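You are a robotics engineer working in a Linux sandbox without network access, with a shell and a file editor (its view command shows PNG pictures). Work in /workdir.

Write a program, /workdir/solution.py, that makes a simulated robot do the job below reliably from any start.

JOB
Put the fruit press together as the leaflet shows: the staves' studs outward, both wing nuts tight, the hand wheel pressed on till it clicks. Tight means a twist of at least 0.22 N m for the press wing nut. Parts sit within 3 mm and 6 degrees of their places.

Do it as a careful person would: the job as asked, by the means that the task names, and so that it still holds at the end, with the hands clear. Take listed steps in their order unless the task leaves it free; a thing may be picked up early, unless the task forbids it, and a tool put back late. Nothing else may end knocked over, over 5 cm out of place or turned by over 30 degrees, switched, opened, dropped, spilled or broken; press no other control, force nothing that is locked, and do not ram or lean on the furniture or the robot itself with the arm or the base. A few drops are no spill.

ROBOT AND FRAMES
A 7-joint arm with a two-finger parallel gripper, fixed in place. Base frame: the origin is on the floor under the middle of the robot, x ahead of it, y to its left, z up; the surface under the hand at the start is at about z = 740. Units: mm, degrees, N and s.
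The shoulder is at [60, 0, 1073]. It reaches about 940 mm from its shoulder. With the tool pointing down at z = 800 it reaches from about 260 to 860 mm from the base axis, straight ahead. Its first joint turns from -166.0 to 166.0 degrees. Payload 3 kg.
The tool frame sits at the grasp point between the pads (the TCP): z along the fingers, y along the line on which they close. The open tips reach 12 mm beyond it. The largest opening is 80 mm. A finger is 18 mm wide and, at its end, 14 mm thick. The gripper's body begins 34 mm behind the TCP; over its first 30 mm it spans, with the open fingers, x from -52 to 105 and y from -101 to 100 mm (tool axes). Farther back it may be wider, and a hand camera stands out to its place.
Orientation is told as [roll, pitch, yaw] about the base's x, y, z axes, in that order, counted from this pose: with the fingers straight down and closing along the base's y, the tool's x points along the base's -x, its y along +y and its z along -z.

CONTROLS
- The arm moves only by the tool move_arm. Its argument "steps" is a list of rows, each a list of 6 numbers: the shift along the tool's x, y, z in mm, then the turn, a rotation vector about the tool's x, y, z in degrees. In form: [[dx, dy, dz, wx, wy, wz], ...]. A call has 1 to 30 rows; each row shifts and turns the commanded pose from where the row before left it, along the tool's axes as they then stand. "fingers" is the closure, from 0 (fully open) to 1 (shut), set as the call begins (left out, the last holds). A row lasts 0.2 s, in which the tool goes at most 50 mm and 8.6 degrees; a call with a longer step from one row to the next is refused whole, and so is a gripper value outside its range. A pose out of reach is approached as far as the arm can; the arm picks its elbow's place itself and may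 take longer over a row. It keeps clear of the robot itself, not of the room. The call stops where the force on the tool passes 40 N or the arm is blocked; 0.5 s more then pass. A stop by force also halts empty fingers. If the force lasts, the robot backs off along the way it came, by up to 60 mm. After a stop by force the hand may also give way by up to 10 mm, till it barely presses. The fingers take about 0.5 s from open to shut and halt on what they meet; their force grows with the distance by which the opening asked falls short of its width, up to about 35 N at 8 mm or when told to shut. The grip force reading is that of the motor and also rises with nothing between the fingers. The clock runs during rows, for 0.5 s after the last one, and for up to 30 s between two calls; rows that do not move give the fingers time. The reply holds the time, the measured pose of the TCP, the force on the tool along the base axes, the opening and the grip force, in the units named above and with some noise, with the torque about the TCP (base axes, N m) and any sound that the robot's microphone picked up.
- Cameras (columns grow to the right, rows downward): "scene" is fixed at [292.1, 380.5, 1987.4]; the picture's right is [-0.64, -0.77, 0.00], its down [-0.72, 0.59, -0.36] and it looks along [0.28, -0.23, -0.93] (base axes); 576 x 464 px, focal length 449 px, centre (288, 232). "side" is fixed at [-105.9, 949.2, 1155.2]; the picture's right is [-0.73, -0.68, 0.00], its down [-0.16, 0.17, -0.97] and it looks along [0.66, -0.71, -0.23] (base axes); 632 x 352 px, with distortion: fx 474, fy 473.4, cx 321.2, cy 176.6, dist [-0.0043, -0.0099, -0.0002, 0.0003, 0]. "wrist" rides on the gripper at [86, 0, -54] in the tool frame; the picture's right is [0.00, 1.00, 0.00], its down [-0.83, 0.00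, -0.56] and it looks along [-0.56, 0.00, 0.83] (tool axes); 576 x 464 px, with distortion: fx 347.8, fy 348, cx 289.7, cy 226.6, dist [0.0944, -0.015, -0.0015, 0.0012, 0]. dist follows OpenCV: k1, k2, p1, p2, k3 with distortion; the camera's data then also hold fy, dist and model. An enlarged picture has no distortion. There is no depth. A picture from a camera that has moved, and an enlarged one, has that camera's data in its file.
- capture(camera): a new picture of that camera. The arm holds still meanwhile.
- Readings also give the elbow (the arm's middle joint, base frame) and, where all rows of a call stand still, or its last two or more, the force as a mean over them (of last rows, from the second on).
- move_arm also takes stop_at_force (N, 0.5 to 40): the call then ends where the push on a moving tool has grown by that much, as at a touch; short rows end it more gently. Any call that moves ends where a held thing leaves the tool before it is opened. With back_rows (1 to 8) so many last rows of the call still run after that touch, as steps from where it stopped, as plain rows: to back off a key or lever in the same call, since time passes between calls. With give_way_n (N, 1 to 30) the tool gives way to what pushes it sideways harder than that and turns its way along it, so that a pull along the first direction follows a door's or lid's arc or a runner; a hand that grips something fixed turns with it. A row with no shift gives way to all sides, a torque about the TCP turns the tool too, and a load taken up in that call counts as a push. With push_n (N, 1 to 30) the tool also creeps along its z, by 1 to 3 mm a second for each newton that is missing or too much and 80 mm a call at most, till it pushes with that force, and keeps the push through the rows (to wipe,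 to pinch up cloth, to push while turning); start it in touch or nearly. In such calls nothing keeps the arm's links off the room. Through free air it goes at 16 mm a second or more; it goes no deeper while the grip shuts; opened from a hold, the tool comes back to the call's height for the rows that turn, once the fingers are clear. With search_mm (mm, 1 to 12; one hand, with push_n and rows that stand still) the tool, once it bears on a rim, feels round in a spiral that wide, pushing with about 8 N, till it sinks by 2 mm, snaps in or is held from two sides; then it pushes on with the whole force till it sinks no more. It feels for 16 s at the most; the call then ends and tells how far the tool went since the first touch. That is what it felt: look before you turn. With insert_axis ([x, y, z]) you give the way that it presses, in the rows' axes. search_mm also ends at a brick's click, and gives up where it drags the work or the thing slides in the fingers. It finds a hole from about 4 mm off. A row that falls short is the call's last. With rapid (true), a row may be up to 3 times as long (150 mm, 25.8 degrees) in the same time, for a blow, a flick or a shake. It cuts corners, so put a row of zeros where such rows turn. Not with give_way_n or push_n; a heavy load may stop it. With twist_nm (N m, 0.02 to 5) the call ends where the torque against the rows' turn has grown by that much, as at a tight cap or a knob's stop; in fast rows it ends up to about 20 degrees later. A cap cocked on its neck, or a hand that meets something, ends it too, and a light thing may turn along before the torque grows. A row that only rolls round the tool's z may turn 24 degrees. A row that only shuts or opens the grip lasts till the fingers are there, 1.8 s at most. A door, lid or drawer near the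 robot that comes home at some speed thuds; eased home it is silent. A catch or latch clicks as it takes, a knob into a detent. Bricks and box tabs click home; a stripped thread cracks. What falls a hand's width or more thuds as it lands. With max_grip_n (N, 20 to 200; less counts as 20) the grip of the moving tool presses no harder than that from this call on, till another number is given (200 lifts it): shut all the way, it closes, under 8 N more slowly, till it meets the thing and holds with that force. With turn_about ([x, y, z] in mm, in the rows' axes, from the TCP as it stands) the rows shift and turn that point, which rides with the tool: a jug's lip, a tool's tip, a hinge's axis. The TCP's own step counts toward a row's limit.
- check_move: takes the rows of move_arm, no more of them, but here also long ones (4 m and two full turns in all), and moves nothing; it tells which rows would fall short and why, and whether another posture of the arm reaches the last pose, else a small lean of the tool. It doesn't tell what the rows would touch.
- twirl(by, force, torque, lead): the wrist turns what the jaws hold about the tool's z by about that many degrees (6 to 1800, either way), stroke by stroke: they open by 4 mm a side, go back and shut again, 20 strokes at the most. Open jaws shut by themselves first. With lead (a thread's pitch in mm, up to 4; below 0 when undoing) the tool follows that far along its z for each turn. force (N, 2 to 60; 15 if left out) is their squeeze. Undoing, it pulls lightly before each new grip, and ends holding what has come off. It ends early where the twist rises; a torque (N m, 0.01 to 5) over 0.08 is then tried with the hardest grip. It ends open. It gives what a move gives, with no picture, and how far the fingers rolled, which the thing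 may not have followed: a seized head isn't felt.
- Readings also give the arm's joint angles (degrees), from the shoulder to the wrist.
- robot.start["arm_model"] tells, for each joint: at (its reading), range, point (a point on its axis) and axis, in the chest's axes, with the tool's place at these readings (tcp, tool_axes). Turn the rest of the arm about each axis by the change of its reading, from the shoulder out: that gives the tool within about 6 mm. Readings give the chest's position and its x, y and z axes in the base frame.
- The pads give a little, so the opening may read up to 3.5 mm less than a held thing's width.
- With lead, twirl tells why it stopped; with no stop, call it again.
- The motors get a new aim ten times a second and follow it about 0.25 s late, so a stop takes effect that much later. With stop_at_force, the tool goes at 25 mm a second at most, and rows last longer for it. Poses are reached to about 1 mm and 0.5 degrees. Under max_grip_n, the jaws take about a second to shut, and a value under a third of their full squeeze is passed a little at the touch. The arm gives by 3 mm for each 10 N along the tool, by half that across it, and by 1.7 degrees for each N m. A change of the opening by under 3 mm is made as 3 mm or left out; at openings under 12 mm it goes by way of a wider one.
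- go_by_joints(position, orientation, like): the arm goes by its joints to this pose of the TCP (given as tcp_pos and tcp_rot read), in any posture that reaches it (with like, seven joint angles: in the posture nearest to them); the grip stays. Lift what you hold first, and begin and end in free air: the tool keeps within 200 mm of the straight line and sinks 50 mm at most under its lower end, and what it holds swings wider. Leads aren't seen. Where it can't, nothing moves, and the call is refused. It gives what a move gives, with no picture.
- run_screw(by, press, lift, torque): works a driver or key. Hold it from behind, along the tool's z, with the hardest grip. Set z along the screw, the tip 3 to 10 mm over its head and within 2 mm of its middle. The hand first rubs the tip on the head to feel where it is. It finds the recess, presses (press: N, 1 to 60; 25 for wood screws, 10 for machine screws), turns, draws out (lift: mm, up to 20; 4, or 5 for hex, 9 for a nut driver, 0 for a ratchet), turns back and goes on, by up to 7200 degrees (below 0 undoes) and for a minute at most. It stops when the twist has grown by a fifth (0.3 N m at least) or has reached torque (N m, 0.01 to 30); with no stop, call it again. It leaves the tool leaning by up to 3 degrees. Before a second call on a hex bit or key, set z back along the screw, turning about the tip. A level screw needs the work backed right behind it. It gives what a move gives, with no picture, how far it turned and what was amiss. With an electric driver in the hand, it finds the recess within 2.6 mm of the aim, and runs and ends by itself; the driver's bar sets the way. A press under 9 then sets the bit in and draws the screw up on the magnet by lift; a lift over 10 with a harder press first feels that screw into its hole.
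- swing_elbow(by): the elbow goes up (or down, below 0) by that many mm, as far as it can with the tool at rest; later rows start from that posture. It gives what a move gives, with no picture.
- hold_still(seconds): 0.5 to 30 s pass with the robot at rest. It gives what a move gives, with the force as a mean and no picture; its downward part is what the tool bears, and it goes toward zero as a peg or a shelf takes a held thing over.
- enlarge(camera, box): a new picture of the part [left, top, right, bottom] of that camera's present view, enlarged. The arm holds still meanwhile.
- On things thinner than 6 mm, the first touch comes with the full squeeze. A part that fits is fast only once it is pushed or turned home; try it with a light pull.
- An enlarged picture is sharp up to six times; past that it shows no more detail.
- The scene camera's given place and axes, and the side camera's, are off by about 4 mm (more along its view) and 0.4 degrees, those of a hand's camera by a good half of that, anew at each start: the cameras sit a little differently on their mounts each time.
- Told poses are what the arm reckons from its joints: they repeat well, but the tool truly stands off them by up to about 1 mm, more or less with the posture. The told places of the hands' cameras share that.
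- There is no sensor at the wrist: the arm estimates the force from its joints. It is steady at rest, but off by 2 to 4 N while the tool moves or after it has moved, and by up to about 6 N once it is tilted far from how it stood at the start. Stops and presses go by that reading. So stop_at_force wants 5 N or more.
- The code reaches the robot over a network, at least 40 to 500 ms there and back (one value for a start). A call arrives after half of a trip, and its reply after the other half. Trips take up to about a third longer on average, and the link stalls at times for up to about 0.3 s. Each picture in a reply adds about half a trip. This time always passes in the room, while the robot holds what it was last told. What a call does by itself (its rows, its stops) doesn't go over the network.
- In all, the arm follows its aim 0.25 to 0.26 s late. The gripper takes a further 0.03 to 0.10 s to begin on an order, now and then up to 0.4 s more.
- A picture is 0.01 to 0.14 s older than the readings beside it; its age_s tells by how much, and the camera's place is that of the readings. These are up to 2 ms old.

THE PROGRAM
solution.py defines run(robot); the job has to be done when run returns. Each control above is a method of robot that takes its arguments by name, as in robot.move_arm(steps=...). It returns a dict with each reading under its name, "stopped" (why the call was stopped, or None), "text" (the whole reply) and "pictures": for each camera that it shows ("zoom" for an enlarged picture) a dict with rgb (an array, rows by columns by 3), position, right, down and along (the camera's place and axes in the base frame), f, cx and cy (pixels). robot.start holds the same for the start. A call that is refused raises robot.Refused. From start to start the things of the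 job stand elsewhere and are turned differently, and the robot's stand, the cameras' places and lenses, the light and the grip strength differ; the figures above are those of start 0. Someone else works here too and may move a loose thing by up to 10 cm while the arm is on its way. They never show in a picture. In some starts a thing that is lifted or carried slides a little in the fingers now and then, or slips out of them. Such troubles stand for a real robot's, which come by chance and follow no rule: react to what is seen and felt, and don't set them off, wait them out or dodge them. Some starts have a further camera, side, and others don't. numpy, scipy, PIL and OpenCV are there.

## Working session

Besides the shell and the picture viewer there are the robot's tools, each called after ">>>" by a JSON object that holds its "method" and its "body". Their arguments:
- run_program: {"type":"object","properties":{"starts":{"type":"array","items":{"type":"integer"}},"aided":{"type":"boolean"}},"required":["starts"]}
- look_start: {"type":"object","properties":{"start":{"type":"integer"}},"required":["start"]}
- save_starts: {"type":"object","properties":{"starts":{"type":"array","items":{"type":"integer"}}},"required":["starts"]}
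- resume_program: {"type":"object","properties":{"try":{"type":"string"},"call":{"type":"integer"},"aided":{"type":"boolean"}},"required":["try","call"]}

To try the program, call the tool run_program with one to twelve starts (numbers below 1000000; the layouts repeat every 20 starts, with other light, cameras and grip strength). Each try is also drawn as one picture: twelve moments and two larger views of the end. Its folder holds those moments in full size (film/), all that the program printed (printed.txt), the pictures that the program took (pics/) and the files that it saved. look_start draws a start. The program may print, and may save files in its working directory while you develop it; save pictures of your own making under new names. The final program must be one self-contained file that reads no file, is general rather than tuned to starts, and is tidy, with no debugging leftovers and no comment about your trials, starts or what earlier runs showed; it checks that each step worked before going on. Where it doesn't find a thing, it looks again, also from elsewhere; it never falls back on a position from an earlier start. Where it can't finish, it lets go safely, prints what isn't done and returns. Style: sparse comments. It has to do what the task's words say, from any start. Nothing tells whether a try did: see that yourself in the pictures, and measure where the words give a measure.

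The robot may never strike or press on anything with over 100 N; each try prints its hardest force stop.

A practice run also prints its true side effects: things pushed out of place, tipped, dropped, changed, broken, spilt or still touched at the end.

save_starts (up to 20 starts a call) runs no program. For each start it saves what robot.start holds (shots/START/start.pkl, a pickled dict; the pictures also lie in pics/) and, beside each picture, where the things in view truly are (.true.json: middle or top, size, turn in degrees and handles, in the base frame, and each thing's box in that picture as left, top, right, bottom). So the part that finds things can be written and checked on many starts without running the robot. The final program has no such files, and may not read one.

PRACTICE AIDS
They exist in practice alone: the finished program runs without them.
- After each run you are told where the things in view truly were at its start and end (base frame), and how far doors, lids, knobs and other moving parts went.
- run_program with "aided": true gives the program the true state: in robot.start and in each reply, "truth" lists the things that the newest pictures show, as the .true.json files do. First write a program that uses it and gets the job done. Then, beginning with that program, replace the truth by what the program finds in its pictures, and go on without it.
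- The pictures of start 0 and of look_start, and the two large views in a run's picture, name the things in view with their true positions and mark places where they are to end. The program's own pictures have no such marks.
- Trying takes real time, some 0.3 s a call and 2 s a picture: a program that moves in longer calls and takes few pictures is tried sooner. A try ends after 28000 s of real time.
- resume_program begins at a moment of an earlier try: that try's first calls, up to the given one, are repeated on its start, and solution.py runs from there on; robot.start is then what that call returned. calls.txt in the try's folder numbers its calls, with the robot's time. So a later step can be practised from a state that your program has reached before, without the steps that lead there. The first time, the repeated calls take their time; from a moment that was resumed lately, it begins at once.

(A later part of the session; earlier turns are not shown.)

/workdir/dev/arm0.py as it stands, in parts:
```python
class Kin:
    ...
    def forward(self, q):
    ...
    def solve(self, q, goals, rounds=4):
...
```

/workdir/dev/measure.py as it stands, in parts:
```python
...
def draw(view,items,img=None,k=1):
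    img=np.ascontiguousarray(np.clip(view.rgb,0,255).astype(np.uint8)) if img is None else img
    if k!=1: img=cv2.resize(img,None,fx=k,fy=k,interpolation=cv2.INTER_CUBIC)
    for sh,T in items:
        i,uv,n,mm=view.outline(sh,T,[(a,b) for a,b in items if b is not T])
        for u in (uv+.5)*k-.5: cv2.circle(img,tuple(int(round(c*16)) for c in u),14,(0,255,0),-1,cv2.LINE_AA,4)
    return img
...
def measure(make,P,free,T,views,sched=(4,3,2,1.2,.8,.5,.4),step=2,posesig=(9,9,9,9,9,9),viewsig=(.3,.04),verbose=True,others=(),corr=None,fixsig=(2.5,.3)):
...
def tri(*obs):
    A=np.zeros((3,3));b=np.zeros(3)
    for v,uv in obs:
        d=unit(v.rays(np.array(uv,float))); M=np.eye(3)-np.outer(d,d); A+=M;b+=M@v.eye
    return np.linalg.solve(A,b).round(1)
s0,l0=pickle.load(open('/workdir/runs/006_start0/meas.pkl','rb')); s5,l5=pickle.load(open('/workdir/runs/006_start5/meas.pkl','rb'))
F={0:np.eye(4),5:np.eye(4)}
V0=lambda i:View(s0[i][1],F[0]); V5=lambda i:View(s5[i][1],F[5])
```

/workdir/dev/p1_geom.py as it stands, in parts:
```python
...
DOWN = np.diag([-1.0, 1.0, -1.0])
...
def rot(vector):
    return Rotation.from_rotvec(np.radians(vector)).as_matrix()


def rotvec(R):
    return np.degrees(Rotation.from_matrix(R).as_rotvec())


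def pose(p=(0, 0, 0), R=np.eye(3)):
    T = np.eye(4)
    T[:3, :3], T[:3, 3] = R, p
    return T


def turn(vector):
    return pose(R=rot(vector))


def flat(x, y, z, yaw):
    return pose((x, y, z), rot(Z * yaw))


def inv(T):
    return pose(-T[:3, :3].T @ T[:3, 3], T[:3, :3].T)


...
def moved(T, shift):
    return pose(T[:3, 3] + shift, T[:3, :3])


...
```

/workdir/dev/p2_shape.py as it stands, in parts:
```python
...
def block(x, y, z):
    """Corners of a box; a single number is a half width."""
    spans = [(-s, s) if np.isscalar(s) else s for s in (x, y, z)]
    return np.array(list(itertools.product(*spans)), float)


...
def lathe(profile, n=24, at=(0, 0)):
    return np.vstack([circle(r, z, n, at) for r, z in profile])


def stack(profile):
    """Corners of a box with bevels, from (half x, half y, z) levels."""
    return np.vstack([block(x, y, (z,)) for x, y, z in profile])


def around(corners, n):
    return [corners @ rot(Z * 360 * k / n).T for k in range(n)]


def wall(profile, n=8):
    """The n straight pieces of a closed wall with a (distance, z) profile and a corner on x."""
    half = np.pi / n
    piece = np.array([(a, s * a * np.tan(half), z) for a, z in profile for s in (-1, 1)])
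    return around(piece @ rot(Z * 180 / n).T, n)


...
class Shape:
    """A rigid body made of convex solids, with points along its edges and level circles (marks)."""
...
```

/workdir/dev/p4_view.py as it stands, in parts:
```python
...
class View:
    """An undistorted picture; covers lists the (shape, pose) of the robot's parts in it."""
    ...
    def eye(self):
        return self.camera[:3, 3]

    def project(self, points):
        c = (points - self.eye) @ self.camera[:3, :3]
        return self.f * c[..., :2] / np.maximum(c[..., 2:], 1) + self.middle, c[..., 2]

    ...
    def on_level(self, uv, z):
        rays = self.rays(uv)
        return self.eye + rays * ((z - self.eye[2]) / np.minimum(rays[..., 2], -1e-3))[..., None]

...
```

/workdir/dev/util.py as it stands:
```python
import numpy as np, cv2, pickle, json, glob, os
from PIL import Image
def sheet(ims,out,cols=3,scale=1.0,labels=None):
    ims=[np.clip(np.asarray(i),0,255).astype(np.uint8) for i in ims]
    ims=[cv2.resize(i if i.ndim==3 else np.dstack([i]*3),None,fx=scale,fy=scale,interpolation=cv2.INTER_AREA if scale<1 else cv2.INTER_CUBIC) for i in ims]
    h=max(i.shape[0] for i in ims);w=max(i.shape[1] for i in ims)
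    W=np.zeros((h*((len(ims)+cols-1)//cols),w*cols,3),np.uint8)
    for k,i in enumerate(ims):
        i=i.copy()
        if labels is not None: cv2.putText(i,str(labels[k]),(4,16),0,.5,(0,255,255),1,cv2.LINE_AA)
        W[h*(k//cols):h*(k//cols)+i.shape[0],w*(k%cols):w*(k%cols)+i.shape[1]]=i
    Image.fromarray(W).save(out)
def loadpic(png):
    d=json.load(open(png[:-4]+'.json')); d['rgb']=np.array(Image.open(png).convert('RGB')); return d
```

View /tmp/m1.png

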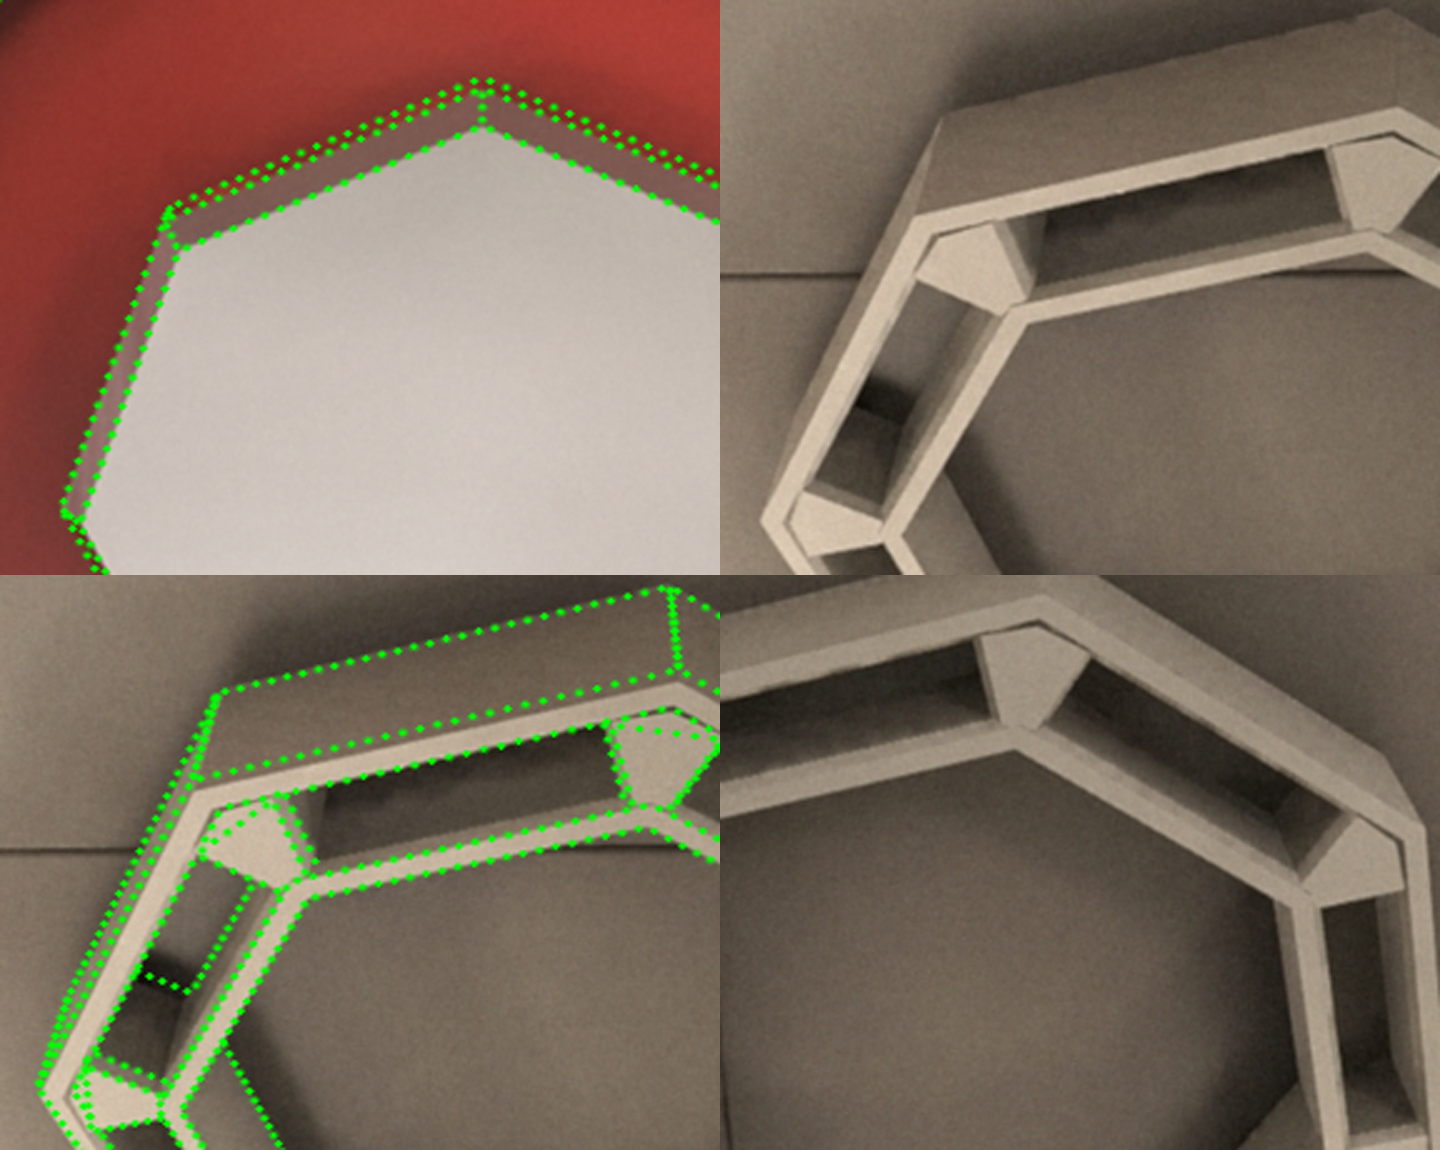

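```bash
cd /workdir; cat > dev/meas2.py <<'E'
import sys; sys.path.insert(0,'/workdir/dev')
from measure import *
from types import SimpleNamespace as NS
F[0]=pickle.load(open('/tmp/F.pkl','rb'))[0]
ims=[]
def ring(P):
    p=NS(**P)
    so=wall([(p.a0,0),(p.a1,0),(p.a1,p.h1),(p.a1t,p.h),(p.a0,p.h)])+wall([(p.b0,0),(p.b1,0),(p.b1,p.h),(p.b0t,p.h),(p.b0,p.h1)])
    R=rot(Z*22.5); w=[]
    for hw,z in ((p.w,0),(p.w,p.h1),(p.wt,p.h+.01)):
        for a in (p.a1,p.b0):
            q=R@[a,-hw,z]; w+=[q,q*[1,-1,1]]
        w+=[(p.b0/np.cos(np.pi/8),0,z)]
    return so+around(np.array(w),8),[]
P=dict(a0=48.9,a1=52.8,a1t=52,b0=62.2,b0t=63,b1=65.6,h=22,h1=19,w=18.5,wt=19.5)
V=[V5(i) for i in range(4)]
P,T,sh=measure(ring,P,['a0','a1t','b0t','wt'],flat(396,-82,740,81),V,posesig=(9,9,.1,.1,.1,9),sched=(2,1.5,1,.7,.5,.4),step=2)
f=measure.fix
P,T,sh=measure(ring,P,[k for k in P if k not in('b1','h')],T,V,posesig=(9,9,.1,.1,.1,9),sched=(.4,.3,.3,.25),step=2,fixsig=(.5,.05))
F[5]=f@measure.fix; print(F[5][:3,3],rotvec(F[5][:3,:3]))
pickle.dump(F,open('/tmp/F.pkl','wb'))
ims+=[draw(V[i],[(sh,T)],k=2)[20:481,120:696] for i in (0,2)]
kw=dict(fixsig=(.3,.03),viewsig=(.5,.04))
def nut(P):
    p=NS(**P)
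    w=np.array([(x,s*p.t,z) for x,z in ((p.x0,p.z0),(p.x1,p.z1),(p.x1,p.z2),(p.x3,p.z3),(p.x0,p.z4)) for s in (-1,1)])
    return [lathe([(p.r,0),(p.r,p.h)],32)]+around(w,2),[(p.b,p.h,(0,0),1),(p.b,0,(0,0),-1)]
P=dict(r=9,h=12,b=4.4,t=2.5,x0=7,z0=2,x1=22,z1=11,z2=21.5,x3=17,z3=25,z4=11.5)
Tn=flat(535,-301,749,-73-90)@turn(Y*90)@turn(Z*90)@pose((0,0,-12.5))
print(Tn.round(2))
V=[V5(i) for i in (4,5,6,7)]
P,T,sh=measure(nut,P,[k for k in P if k!='x0'],Tn,V,sched=(3,2,1.5,1,.7,.5,.3,.2),step=1,**kw)
ims+=[draw(V[i],[(sh,T)]) for i in (0,2)]
def hoop(P):
    p=NS(**P)
    return wall([(p.a0,0),(p.a1,0),(p.a1,p.h),(p.a0,p.h)])+around(block((69,p.e),p.t,(p.e0,p.e1)),2),[]
P=dict(a0=62.2,a1=66,h=18,e=96,t=3,e0=.1,e1=17.9)
V=[V5(i) for i in (8,9)]
P,T,sh=measure(hoop,P,list(P),flat(778,-134,740,0),V,posesig=(9,9,.3,.1,.1,9),sched=(2,1.5,1,.7,.5,.4),**kw)
ims+=[draw(V[1],[(sh,T)])]
def stave(P):
    p=NS(**P)
    return [stack([(p.w0,p.t0,0),(p.w,p.t,p.c0),(p.w,p.t,p.l-p.c1),(p.w1,p.t1,p.l)]),block(p.sw,(p.t-.5,p.s),(p.s0,p.s1))],[]
P=dict(w=18,t=4.5,w0=16.5,t0=3.5,c0=1.7,l=100,c1=4,w1=15,t1=2.5,sw=5,s=9,s0=70,s1=78)
V=[V5(i) for i in (10,11,12)]
Ts=flat(555,194,744.5,-7)@turn(X*-90)@turn(Z*180)@pose((0,0,-50))
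P,T,sh=measure(stave,P,list(P),Ts,V,sched=(3,2,1.5,1,.7,.5,.4,.3),step=1,**kw)
ims+=[draw(V[i],[(sh,T)]) for i in (0,2)]
V=[V0(i) for i in (14,15,16)]
P,T,sh=measure(stave,P,list(P),flat(679,274,748,30-90)@pose((0,-2,0)),V,sched=(4,3,2,1.5,1,.7,.5,.4,.3),step=1,**kw)
ims+=[draw(V[i],[(sh,T)]) for i in (0,1)]
sheet(ims,'/tmp/m1.png',3)
E
python3 dev/meas2.py
```

```text
pose [395.22 -82.33 740.04] [ 5.000e-02 -5.000e-02  8.151e+01] inl 0.66
a0=48.73(0.03) a1t=51.55(0.05) b0t=61.45(0.06) wt=19.17(0.06)
fix [-0.38 -0.5   2.81  0.14  0.04  0.21] jitter [0.48 0.09 0.3  0.01 0.03 0.01]
pose [395.22 -82.33 740.04] [ 5.000e-02 -7.000e-02  8.151e+01] inl 0.70
a0=48.73(0.03) a1=52.49(0.04) a1t=51.55(0.05) b0=62.06(0.13) b0t=61.43(0.06) h1=20.17(0.13) w=18.18(0.06) wt=19.17(0.06)
fix [-0.    0.    0.01  0.    0.    0.  ] jitter [0.01 0.01 0.05 0.   0.   0.  ]
[-0.38729026 -0.49999635  2.81805714] [0.14043269 0.037014   0.21713519]
[[ 2.9000e-01  0.0000e+00 -9.6000e-01  5.4695e+02]
 [-9.6000e-01 -0.0000e+00 -2.9000e-01 -2.9735e+02]
 [-0.0000e+00  1.0000e+00  0.0000e+00  7.4900e+02]
 [ 0.0000e+00  0.0000e+00  0.0000e+00  1.0000e+00]]
pose [ 545.7  -297.72  749.86] [ 76.77 -55.99 -56.11] inl 0.93
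r=8.93(0.09) h=11.94(0.13) b=4.30(0.19) t=2.49(0.07) z0=1.99(0.27) x1=21.48(0.23) z1=11.27(0.28) z2=21.95(0.30) x3=15.78(0.17) z3=24.75(0.19) z4=12.13(0.26)
fix [-0.    0.15 -0.   -0.   -0.    0.  ] jitter [0.45 0.09 0.14 0.   0.01 0.  ]
pose [ 778.5  -135.52  740.2 ] [ 0.02 -0.03 -0.19] inl 0.71
a0=62.64(0.15) a1=66.38(0.16) h=16.18(0.12) e=96.04(0.34) t=3.82(0.12) e0=-2.17(0.38) e1=15.16(0.28)
fix [-0.18 -0.21 -0.    0.01 -0.01  0.  ] jitter [0.31 0.73 0.3  0.02 0.01 0.01]
pose [548.97 145.01 745.96] [  7.26 124.02 123.78] inl 0.89
w=17.90(0.08) t=4.41(0.07) w0=16.46(3.00) t0=3.06(2.73) c0=0.32(0.64) l=99.37(0.72) c1=4.12(0.16) w1=15.41(0.56) t1=1.13(0.65) sw=4.57(0.21) s=8.67(0.26) s0=69.78(0.74) s1=77.02(0.72)
fix [ 0.05  0.09  0.   -0.    0.    0.  ] jitter [0.29 0.15 0.12 0.   0.01 0.  ]
pose [677.77 270.73 746.72] [ 6.000e-02  6.000e-02 -6.785e+01] inl 0.27
w=19.02(0.24) t=2.40(0.09) w0=12.85(2.99) t0=3.81(0.65) c0=-1.38(1.83) l=103.33(1.39) c1=2.66(2.92) w1=17.39(1.42) t1=2.59(0.27) sw=2.85(2.11) s=7.52(0.59) s0=70.32(1.99) s1=78.00(1.88)
fix [ 0.02  0.   -0.   -0.    0.    0.  ] jitter [0.02 0.01 0.01 0.   0.   0.  ]
```

View /tmp/m1.png

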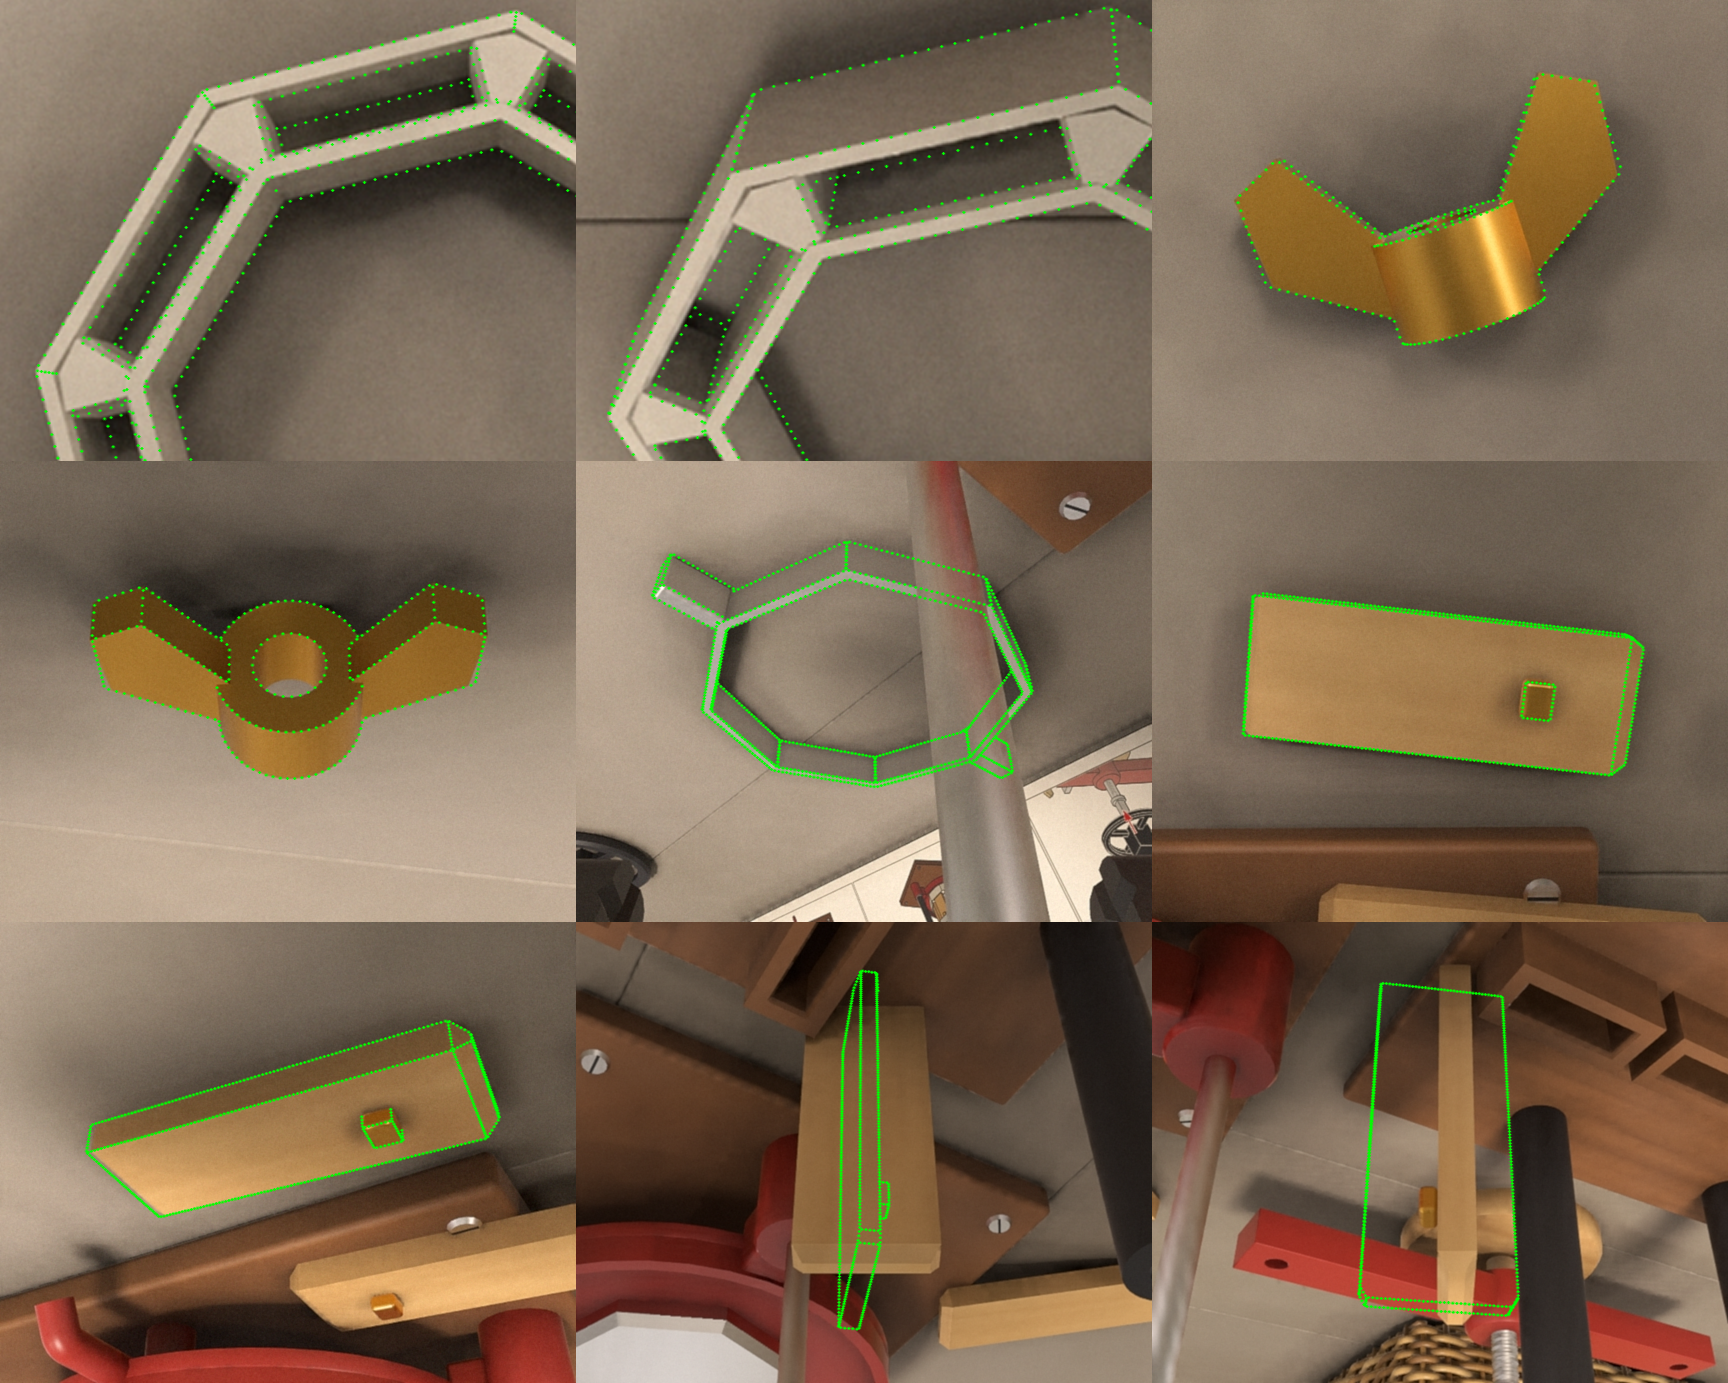

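```bash
cd /workdir; cat > dev/meas3.py <<'E'
import sys; sys.path.insert(0,'/workdir/dev')
from measure import *
from types import SimpleNamespace as NS
F.update(pickle.load(open('/tmp/F.pkl','rb')))
ims=[]
kw=dict(fixsig=(.3,.03),viewsig=(.5,.04))
def stave(P):
    p=NS(**P)
    return [stack([(p.w0,p.t0,0),(p.w,p.t,p.c0),(p.w,p.t,p.l-p.c1),(p.w1,p.t1,p.l)]),block(p.sw,(p.t-.5,p.s),(p.s0,p.s1))],[]
P=dict(w=18,t=4.5,w0=16.5,t0=3.2,c0=1.7,l=100,c1=4,w1=15.2,t1=1.8,sw=5,s=9,s0=70,s1=78)
V=[V0(i) for i in (14,15,16)]
P,T,sh=measure(stave,P,[k for k in P if k not in ('w0','t0','c0')],flat(679,274,748,30)@pose((0,-2,0)),V,sched=(4,3,2,1.5,1,.7,.5,.4,.3),step=1,**kw)
ims+=[draw(V[i],[(sh,T)]) for i in (2,)]
def yoke(P):
    p=NS(**P);O=(0,0)
    return [lathe([(p.pr,0),(p.pr,p.pz1),(p.pr2,p.pz2)],48),block(p.l,p.w,(p.z0,p.z1)),lathe([(p.hr,p.h0),(p.hr,p.h1)],32),lathe([(p.sr,10),(p.sr,p.c0+.5)],16),lathe([(p.cr,p.c0),(p.cr,p.c1)],24),stack([(p.q,p.q,p.c1-.5),(p.q,p.q,p.q1),(p.qt,p.qt,p.top)])],[(p.r,p.z1,(s*p.hy,0),1) for s in(-1,1)]
P=dict(pr=47,pz1=12,pr2=45,pz2=14,l=126,w=12,z0=30,z1=42,hr=15,h0=27,h1=50,sr=6,cr=9,c0=76,c1=80,q=5,q1=97,qt=3.5,top=99,r=5,hy=112)
V=[V0(i) for i in (9,10,11,12,15)]
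sl=Shape([lathe([(11,0),(11,125)])]); oth=[(sl,flat(715,y,748,0)) for y in (335,435)]
P,T,sh=measure(yoke,P,list(P),flat(812,383,740,89),V,posesig=(9,9,.3,.1,.1,9),sched=(3,3,2,1.5,1,.7,.5,.4),others=oth,**kw)
ims+=[draw(V[i],[(sh,T)]) for i in (0,1,3)]
def wheel(P):
    p=NS(**P)
    return wall([(p.r0,p.z0),(p.r1,p.z0),(p.r1,p.z1),(p.r0,p.z1)],32)+[block(p.q,p.q,(0,p.h))]+around(block((9,40),p.w,(p.s0,p.s1)),4),[]
P=dict(r0=37,r1=45,z0=0,z1=9,q=11,h=30,w=3,s0=1,s1=8)
V=[View(loadpic('runs/005_start5/pics/%03d_zoom.png'%i),F[5]) for i in (21,24)]
P,T,sh=measure(wheel,P,[k for k in P if k not in('z0','s0')],flat(754,-412,740,168),V,posesig=(9,9,.3,.1,.1,9),sched=(3,2,1.5,1,.7,.5,.4),step=1.5,**kw)
ims+=[draw(V[i],[(sh,T)]) for i in (0,1)]
v=V0(17); ims+=[v.rgb,V0(18).rgb]
ims+=[loadpic('runs/005_start9/pics/040_zoom.png')['rgb']]
sheet(ims,'/tmp/m1.png',3)
E
python3 dev/meas3.py
```

```text
pose [677.3  275.25 747.52] [-1.000e-02  5.000e-02  3.041e+01] inl 0.80
w=18.05(0.06) t=4.59(0.05) l=101.46(0.33) c1=5.50(0.15) w1=15.10(0.52) t1=0.00(0.12) sw=4.84(3.00) s=5.20(0.30) s0=70.00(3.00) s1=77.97(2.89)
fix [ 0.06  0.    0.   -0.    0.   -0.  ] jitter [0.1  0.02 0.06 0.   0.   0.  ]
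pose [810.89 381.8  740.01] [-4.000e-02 -2.000e-02  8.887e+01] inl 0.79
pr=47.02(0.25) pz1=11.79(3.00) pr2=46.94(0.11) pz2=11.72(0.43) l=125.59(0.22) w=12.94(0.04) z0=27.07(0.41) z1=42.13(0.39) hr=15.98(0.10) h0=20.06(0.60) h1=48.60(0.42) sr=6.06(0.11) cr=8.69(0.13) c0=76.17(0.53) c1=80.43(0.47) q=4.48(0.08) q1=96.56(0.41) qt=3.40(0.17) top=98.58(0.41) r=4.48(0.11) hy=111.92(0.24)
fix [-0.04 -0.03 -0.03  0.01 -0.    0.01] jitter [0.47 0.25 0.16 0.01 0.01 0.02]
pose [ 753.7  -413.15  740.07] [-3.0000e-02  3.0000e-02  1.6827e+02] inl 0.65
r0=35.75(0.16) r1=44.75(0.18) z1=6.63(0.15) q=12.28(0.08) h=26.58(0.21) w=2.91(0.09) s1=6.03(0.18)
fix [ 0.03 -0.04  0.    0.    0.    0.  ] jitter [0.27 0.03 0.2  0.   0.01 0.  ]
```

View /tmp/m1.png

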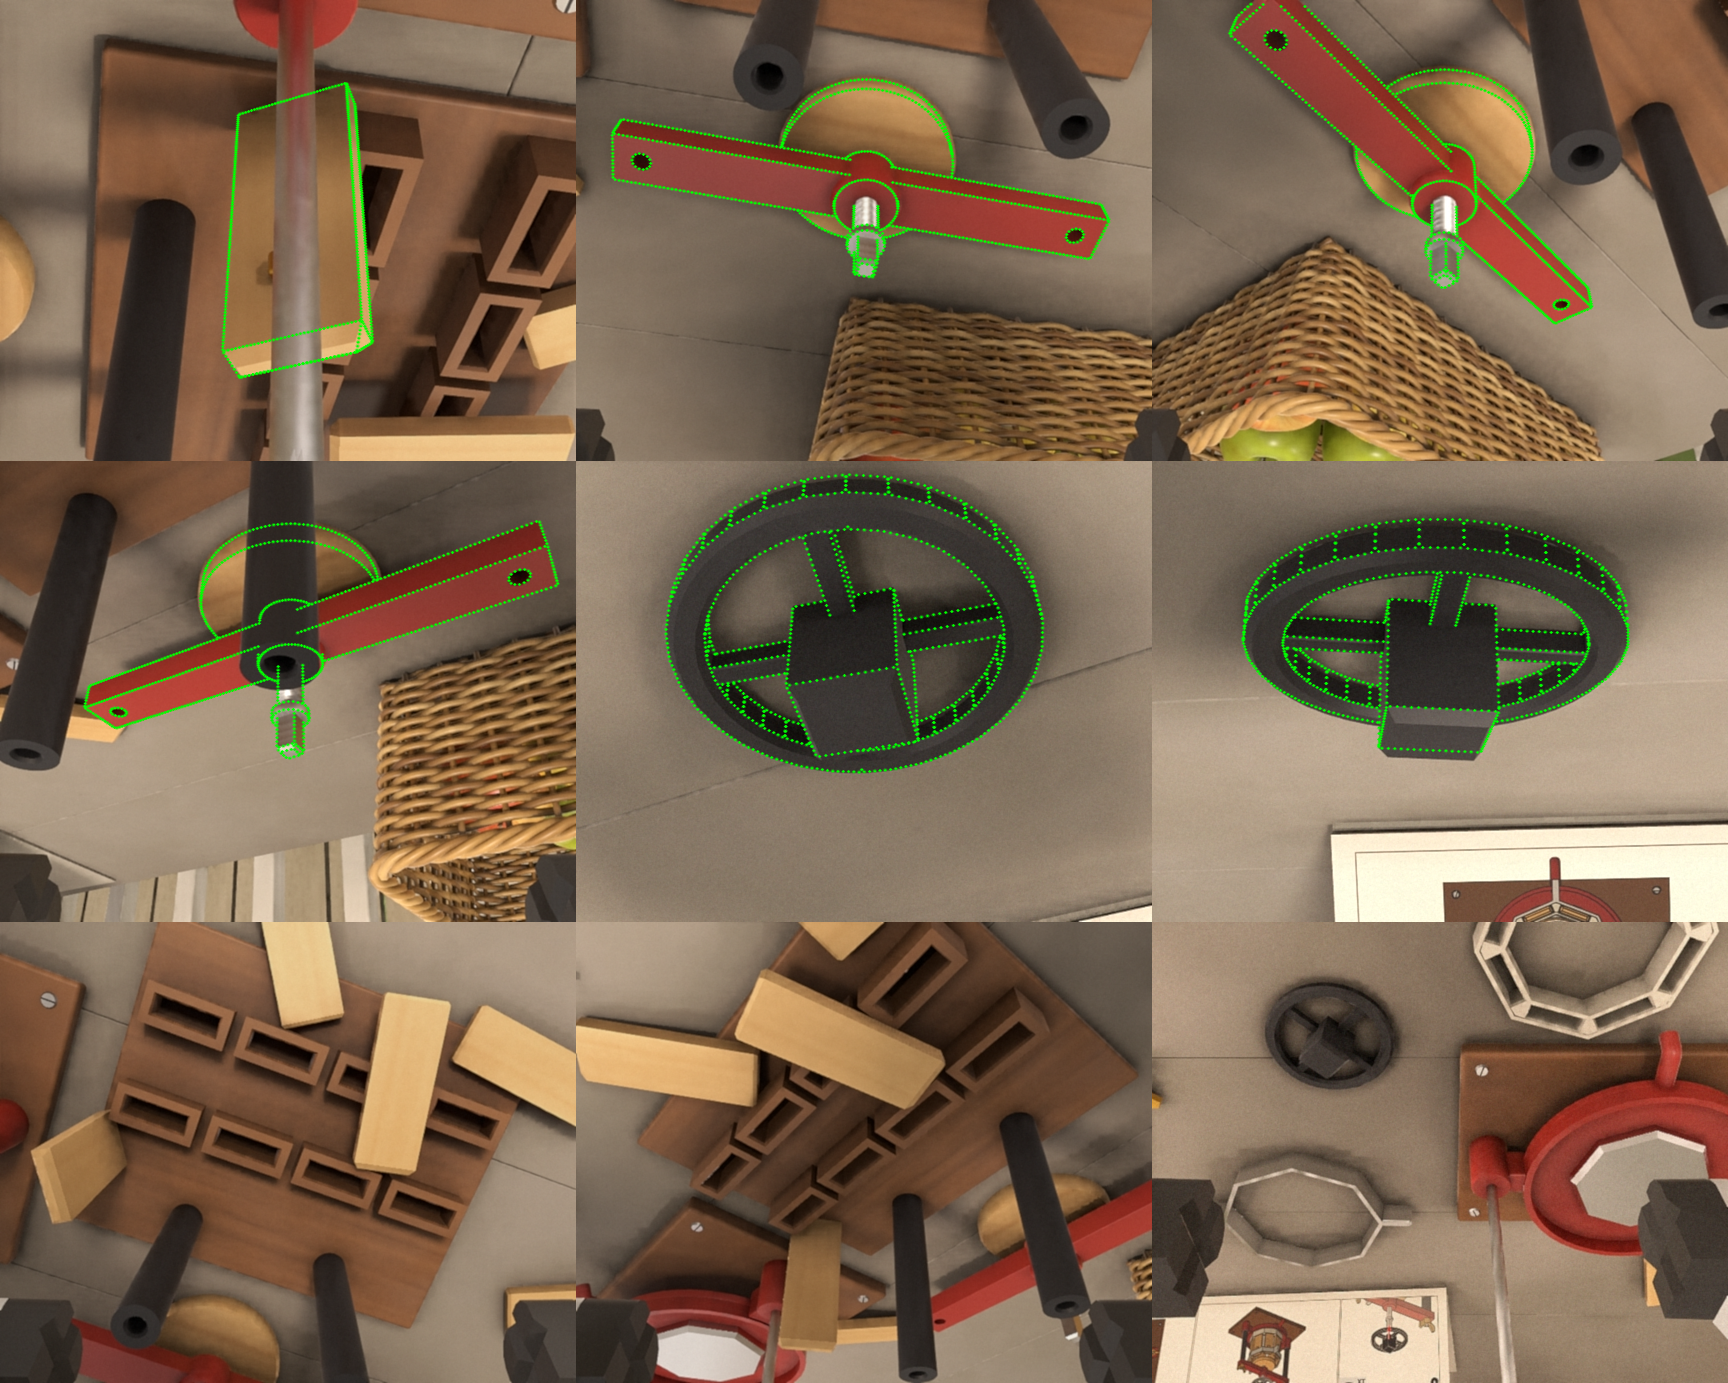

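```bash
cd /workdir; cat > dev/meas4.py <<'E'
import sys; sys.path.insert(0,'/workdir/dev')
from measure import *
from types import SimpleNamespace as NS
F.update(pickle.load(open('/tmp/F.pkl','rb')))
v=V0(17); print(v.on_level(np.array([[411,405],[516,183],[75,292]]),748).round(1)); 
for z in (763,): print(v.on_level(np.array([[147,58],[236,90],[223,129],[142,95],[118,160],[204,190],[193,224],[111,195],[385,254],[462,281],[446,314],[377,288]]),z).round(1))
def rack(P):
    p=NS(**P); so=[block((p.x0,p.x1),p.w,(0,p.h))]
    for x in (p.r0,p.r1):
        for k in (-1.5,-.5,.5,1.5):
            y=k*p.d
            so+=[block((x-p.a,x-p.ai),(y-p.b,y+p.b),(p.h-1,p.t)),block((x+p.ai,x+p.a),(y-p.b,y+p.b),(p.h-1,p.t)),block((x-p.a,x+p.a),(y-p.b,y-p.bi),(p.h-1,p.t)),block((x-p.a,x+p.a),(y+p.bi,y+p.b),(p.h-1,p.t))]
    for s in (-1,1): so+=[lathe([(p.sr,p.h),(p.sr,133)],24,(0,s*50))]
    return so,[]
P=dict(x0=-160,x1=28,w=112,h=8,r0=-121,r1=-61,d=54,a=10,ai=6,b=24,bi=19.5,t=23,sr=11)
V=[V0(17),V0(18),V0(16),View(loadpic('runs/004_start0/pics/037_wrist.png'),F[0])]
P,T,sh=measure(rack,P,list(P),flat(714,384.5,740,0),V,posesig=(9,9,.3,.1,.1,9),sched=(5,4,3,2,1.5,1,.7,.5),fixsig=(.3,.03),viewsig=(.5,.04))
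ims=[draw(V[i],[(sh,T)]) for i in (0,1,3)]
ims+=[loadpic('runs/005_start9/pics/%03d_zoom.png'%i)['rgb'].astype(float)**.6*9 for i in (31,38,40)]
sheet(ims,'/tmp/m1.png',3)
E
python3 dev/meas4.py
```

```text
[[735.3 503.4 748. ]
 [570.7 502.  748. ]
 [735.2 265.4 748. ]]
[[578.2 271.  763. ]
 [577.4 323.1 763. ]
 [600.6 323.2 763. ]
 [598.5 274.1 763. ]
 [638.9 271.5 763. ]
 [638.3 324.1 763. ]
 [660.4 324.4 763. ]
 [660.4 273.3 763. ]
 [637.6 440.  763. ]
 [637.2 491.4 763. ]
 [660.7 491.3 763. ]
 [659.7 444.  763. ]]
pose [714.   383.84 739.86] [-0.01  0.04  0.25] inl 0.53
x0=-152.42(0.30) x1=24.68(0.13) w=119.55(0.11) h=7.45(0.23) r0=-122.11(0.10) r1=-62.31(0.09) d=56.89(0.05) a=8.79(0.03) ai=8.79(0.03) b=25.21(0.05) bi=25.24(0.06) t=28.39(0.20) sr=10.68(0.03)
fix [-0.11  0.24 -0.05 -0.01  0.    0.01] jitter [0.31 0.24 0.22 0.01 0.03 0.04]
```

View /tmp/m1.png

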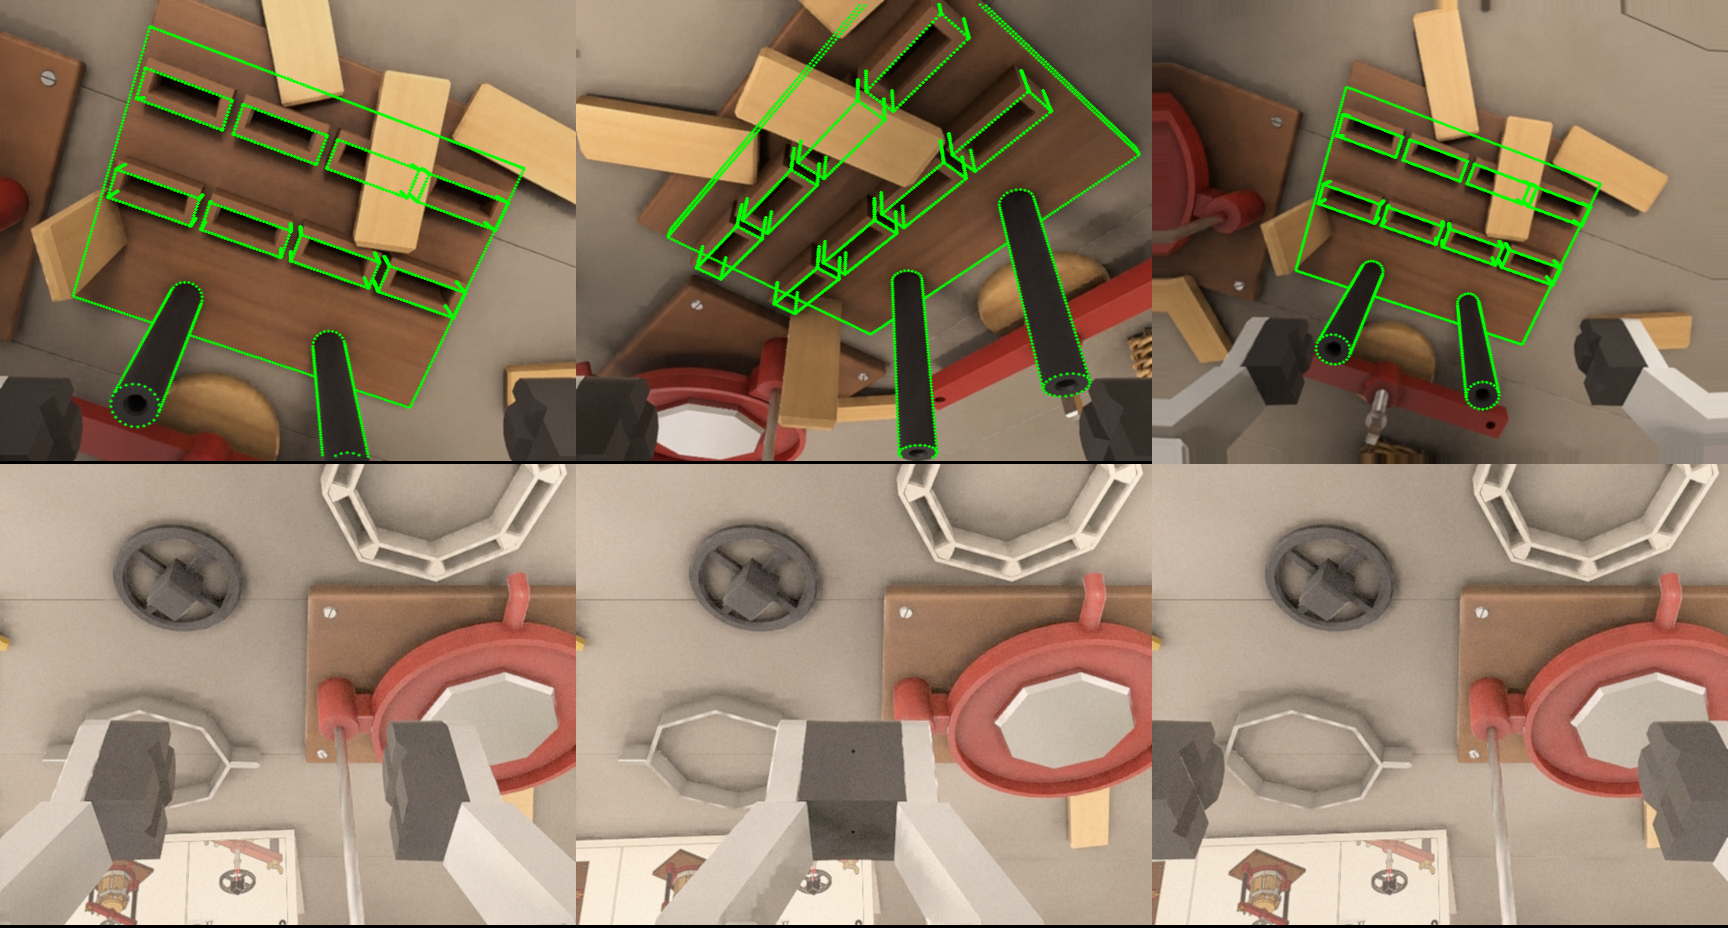

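```bash
cd /workdir; cat > /tmp/t.py <<'E'
import sys; sys.path.insert(0,'/workdir/dev')
from measure import *
from types import SimpleNamespace as NS
F.update(pickle.load(open('/tmp/F.pkl','rb')))
a=View(loadpic('runs/005_start9/pics/031_zoom.png')); b=View(loadpic('runs/005_start9/pics/038_zoom.png'))
tool=pose([450.4,-0.3,999.8],Rotation.from_euler('xyz',[-.1,0,-.2],degrees=True).as_matrix()@DOWN)
a.camera=moved(inv(tool)@a.camera,[0,20,0]); b.camera=inv(tool)@b.camera
for p,q in [((107,256),(230,256)),((92,337),(222,337)),((113,396),(235,396)),((83,256),(203,256)),((59,322),(192,322)),((160,396),(277,396)),((66,460),(222,460))]: print(tri((a,p),(b,q)))
print(b.camera.round(2))
def rack(P):
    p=NS(**P); so=[block((p.x0,p.x1),p.w,(0,p.h))]
    for x in (p.r0,p.r1):
        for k in (-1.5,-.5,.5,1.5):
            y=k*p.d
            so+=[block((x-p.a,x-p.ai),(y-p.b,y+p.b),(p.h-1,p.t)),block((x+p.ai,x+p.a),(y-p.b,y+p.b),(p.h-1,p.t)),block((x-p.ai,x+p.ai),(y-p.b,y-p.bi),(p.h-1,p.t)),block((x-p.ai,x+p.ai),(y+p.bi,y+p.b),(p.h-1,p.t))]
    for s in (-1,1): so+=[lathe([(p.sr,p.h),(p.sr,133)],24,(0,s*50))]
    return so,[]
P=dict(x0=-170,x1=25,w=120,h=8,r0=-125,r1=-65,d=56.5,a=11,ai=6,b=25,bi=20,t=23,sr=11)
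V=[V0(17),V0(18),V0(16),View(loadpic('runs/004_start0/pics/037_wrist.png'),F[0])]
P,T,sh=measure(rack,P,list(P),flat(714,384,740,0),V,posesig=(9,9,.3,.1,.1,9),sched=(2,1.5,1,1,.7,.5),fixsig=(.3,.03),viewsig=(.5,.04))
# how well does damped least squares predict the arm's posture?
exec(open('dev/arm0.py').read())
k=Kin(pickle.load(open('shots/0/start.pkl','rb')))
for q0,path,q1,Tm,txt in l0[:14]:
    q=q0[None]
    for T in path: q,e=k.solve(q,T[None])
    R,p,_,_=k.forward(q1[None])
    print(q1,(q[0]-q1).round(0),(p[0]-Tm[:3,3]).round(1))
E
python3 /tmp/t.py
```

```text
[15.6 -9.3  2.9]
[  9.1 -10.   -7.2]
[-4.  -8.5 -9.5]
[ 13.8 -14.    4.4]
[ 12.7 -14.3  -7. ]
[-7.8 -1.7 -7.5]
[  8.8  -8.3 -24.2]
[[  0.    -0.83  -0.56  85.9 ]
 [  1.     0.     0.    -0.1 ]
 [ -0.    -0.56   0.83 -55.8 ]
 [  0.     0.     0.     1.  ]]
pose [714.   383.95 739.87] [-0.01  0.02  0.25] inl 0.68
x0=-172.81(0.15) x1=24.70(0.12) w=119.54(0.10) h=7.32(0.21) r0=-124.95(0.10) r1=-65.10(0.08) d=56.91(0.06) a=11.64(0.03) ai=6.00(0.04) b=25.29(0.05) bi=19.59(0.07) t=28.35(0.19) sr=10.67(0.03)
fix [-0.09  0.25 -0.08 -0.01  0.    0.01] jitter [0.42 0.22 0.26 0.01 0.03 0.03]
[-13.5 -20.3  12.5 135.3   4.7  64.7  -3.8] [-1. -0.  1.  0.  0. -0. -0.] [0.2 0.3 0.1]
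[-5.9 27.5 18.  86.6 -4.7 86.  12.6] [-1.  0.  1.  0. -0. -0.  0.] [0.2 0.5 0.2]
[-17.3  19.4  25.4 103.3 -19.8  61.5 -73.3] [-1.  0.  1. -0. -0.  0.  0.] [ 0.1 -0.3  0.2]
[ -18.7   45.2   38.2   70.7  -26.7   73.7 -151.5] [ 1. -1. -2.  0.  1. -0. -0.] [0.6 0.2 0.8]
[ 12.9  17.5   6.  106.3  -3.5  56.3  90.7] [-2.  0.  2.  0. -1. -0.  0.] [0.1 0.1 1. ]
[  6.7  -6.4   5.2 149.2  -7.4  21.6  18.3] [-0.  0.  1.  0.  0.  0.  0.] [-0.  -0.3  0.2]
[ -2.3   2.6   2.7 143.4  10.5  -2.1 -10. ] [-0.  0.  0.  0. -1. -0.  0.] [0.4 0.2 0.9]
[-15.1   8.8  10.2 120.2  15.3  40.8 -55.9] [ 4. -0. -4. -0.  1.  0. -0.] [-0.2 -0.1 -0.2]
[-19.2   8.6  18.  142.6  54.1   8.  -74.2] [-0.  0.  0. -0. -0.  0.  0.] [0.  0.6 0. ]
[-12.2 -11.3  17.1 126.4   3.2  64.4   3.2] [ 2.  0. -2. -0.  0.  0.  0.] [-0.   0.2 -0.3]
[ -7.   24.6  17.9 104.4  -6.8  61.2  13.8] [-1. -0.  1.  0. -0. -0.  0.] [ 0.4  0.1 -0.1]
[ -8.5 -10.2  19.1 125.3   3.6  64.2   9. ] [-1.  0.  1. -0.  0.  0. -0.] [-0.2  0.4  0.2]
[ 14.1  41.7  23.4  68.2 -16.7  72.3  27. ] [-1.  0.  2.  0. -1.  0.  1.] [ 0.5 -0.5  0.2]
[ -4.9  32.6  32.3  91.8 -15.   50.5 -19.7] [-0.  0.  1. -0. -0.  0.  0.] [0.3 0.6 0.9]
```

```bash
cd /workdir; cat > /tmp/t.py <<'E'
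import sys; sys.path.insert(0,'/workdir/dev')
from measure import *
ims=[]
for s in range(20):
    d=pickle.load(open(f'shots/{s}/start.pkl','rb')); v=View(d['pictures']['scene'])
    n=len(json.load(open(f'shots/{s}/pics/000_scene.true.json'))['things'])
    print(s,v.eye.round(),round(v.f),v.size,n,'dist' in d['pictures']['scene'],'| wrist',round(d['pictures']['wrist']['f']),d['pictures']['wrist']['rgb'].shape[:2],(inv(pose(d['tcp_pos'],Rotation.from_euler('xyz',d['tcp_rot'],degrees=True).as_matrix()@DOWN))@View(d['pictures']['wrist']).told)[:3,3].round(), np.round(d['arm_model']['point'][0]))
    x,y=np.meshgrid(np.arange(1300,100,-4.),np.arange(900,-900,-4.),indexing='ij')
    P=np.dstack([x,y,x*0+740])
    if s==13: P=P@rot(Z*-45).T
    uv,_=v.project(P)
    im=cv2.remap(v.rgb,uv.astype(np.float32),None,cv2.INTER_LINEAR)
    for xx in (300,900): im[(1300-xx)//4,::4]=(0,255,255)
    ims.append(im)
sheet(ims,'/tmp/m1.png',4,labels=range(20))
E
python3 /tmp/t.py
```

```text
0 [ 292.  380. 1987.] 449 [576 464] 16 False | wrist 348 (464, 576) [ 86.  -0. -56.] [60.  0.  0.]
1 [ 302.  -21. 1969.] 536 [576 464] 16 False | wrist 348 (464, 576) [ 86.   0. -56.] [60.  0.  0.]
2 [ 114. -166. 2277.] 637 [576 464] 16 False | wrist 348 (464, 576) [ 85.   0. -56.] [60.  0.  0.]
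3 [ 334. -120. 1989.] 534 [576 464] 16 False | wrist 348 (464, 576) [ 85.   1. -56.] [60.  0.  0.]
4 [ 298.  186. 1967.] 550 [576 464] 16 False | wrist 348 (464, 576) [ 86.   0. -56.] [60.  0.  0.]
5 [ 188.  417. 2318.] 601 [576 464] 16 False | wrist 348 (464, 576) [ 86.  -0. -56.] [60.  0.  0.]
6 [ 387.  -49. 1981.] 496 [576 464] 16 False | wrist 348 (464, 576) [ 86.  -0. -56.] [60.  0.  0.]
7 [ 137.   57. 2338.] 637 [576 464] 16 False | wrist 348 (464, 576) [ 85.  -0. -56.] [60.  0.  0.]
8 [ 290. -332. 2220.] 637 [576 464] 16 False | wrist 348 (464, 576) [ 85.   0. -56.] [60.  0.  0.]
9 [ 321. -166. 1989.] 551 [576 464] 16 False | wrist 348 (464, 576) [ 86.  -0. -56.] [60.  0.  0.]
10 [ 369.  345. 2019.] 512 [576 464] 16 False | wrist 348 (464, 576) [ 85.   0. -56.] [60.  0.  0.]
11 [ 320.  109. 1978.] 495 [576 464] 16 False | wrist 348 (464, 576) [ 86.  -0. -56.] [60.  0.  0.]
12 [ 179.   78. 2319.] 637 [576 464] 16 False | wrist 348 (464, 576) [ 86.  -1. -56.] [60.  0.  0.]
13 [ 261.  115. 2270.] 637 [576 464] 16 False | wrist 348 (464, 576) [ 86.  -0. -56.] [60.  0.  0.]
14 [ 380.  203. 1972.] 361 [576 464] 16 False | wrist 348 (464, 576) [ 86.  -0. -56.] [60.  0.  0.]
15 [ 356.  282. 1920.] 432 [576 464] 16 False | wrist 348 (464, 576) [ 86.   0. -56.] [60.  0.  0.]
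16 [ 704. -183. 2004.] 385 [576 464] 16 False | wrist 348 (464, 576) [ 85.   0. -56.] [60.  0.  0.]
17 [ 362.  324. 1944.] 363 [576 464] 16 False | wrist 348 (464, 576) [ 85.  -0. -56.] [60.  0.  0.]
18 [ 442. -314. 1933.] 473 [576 464] 16 False | wrist 348 (464, 576) [ 85.  -0. -56.] [60.  0.  0.]
19 [ 677.   77. 2010.] 357 [576 464] 16 False | wrist 348 (464, 576) [ 86.   0. -56.] [60.  0.  0.]
```

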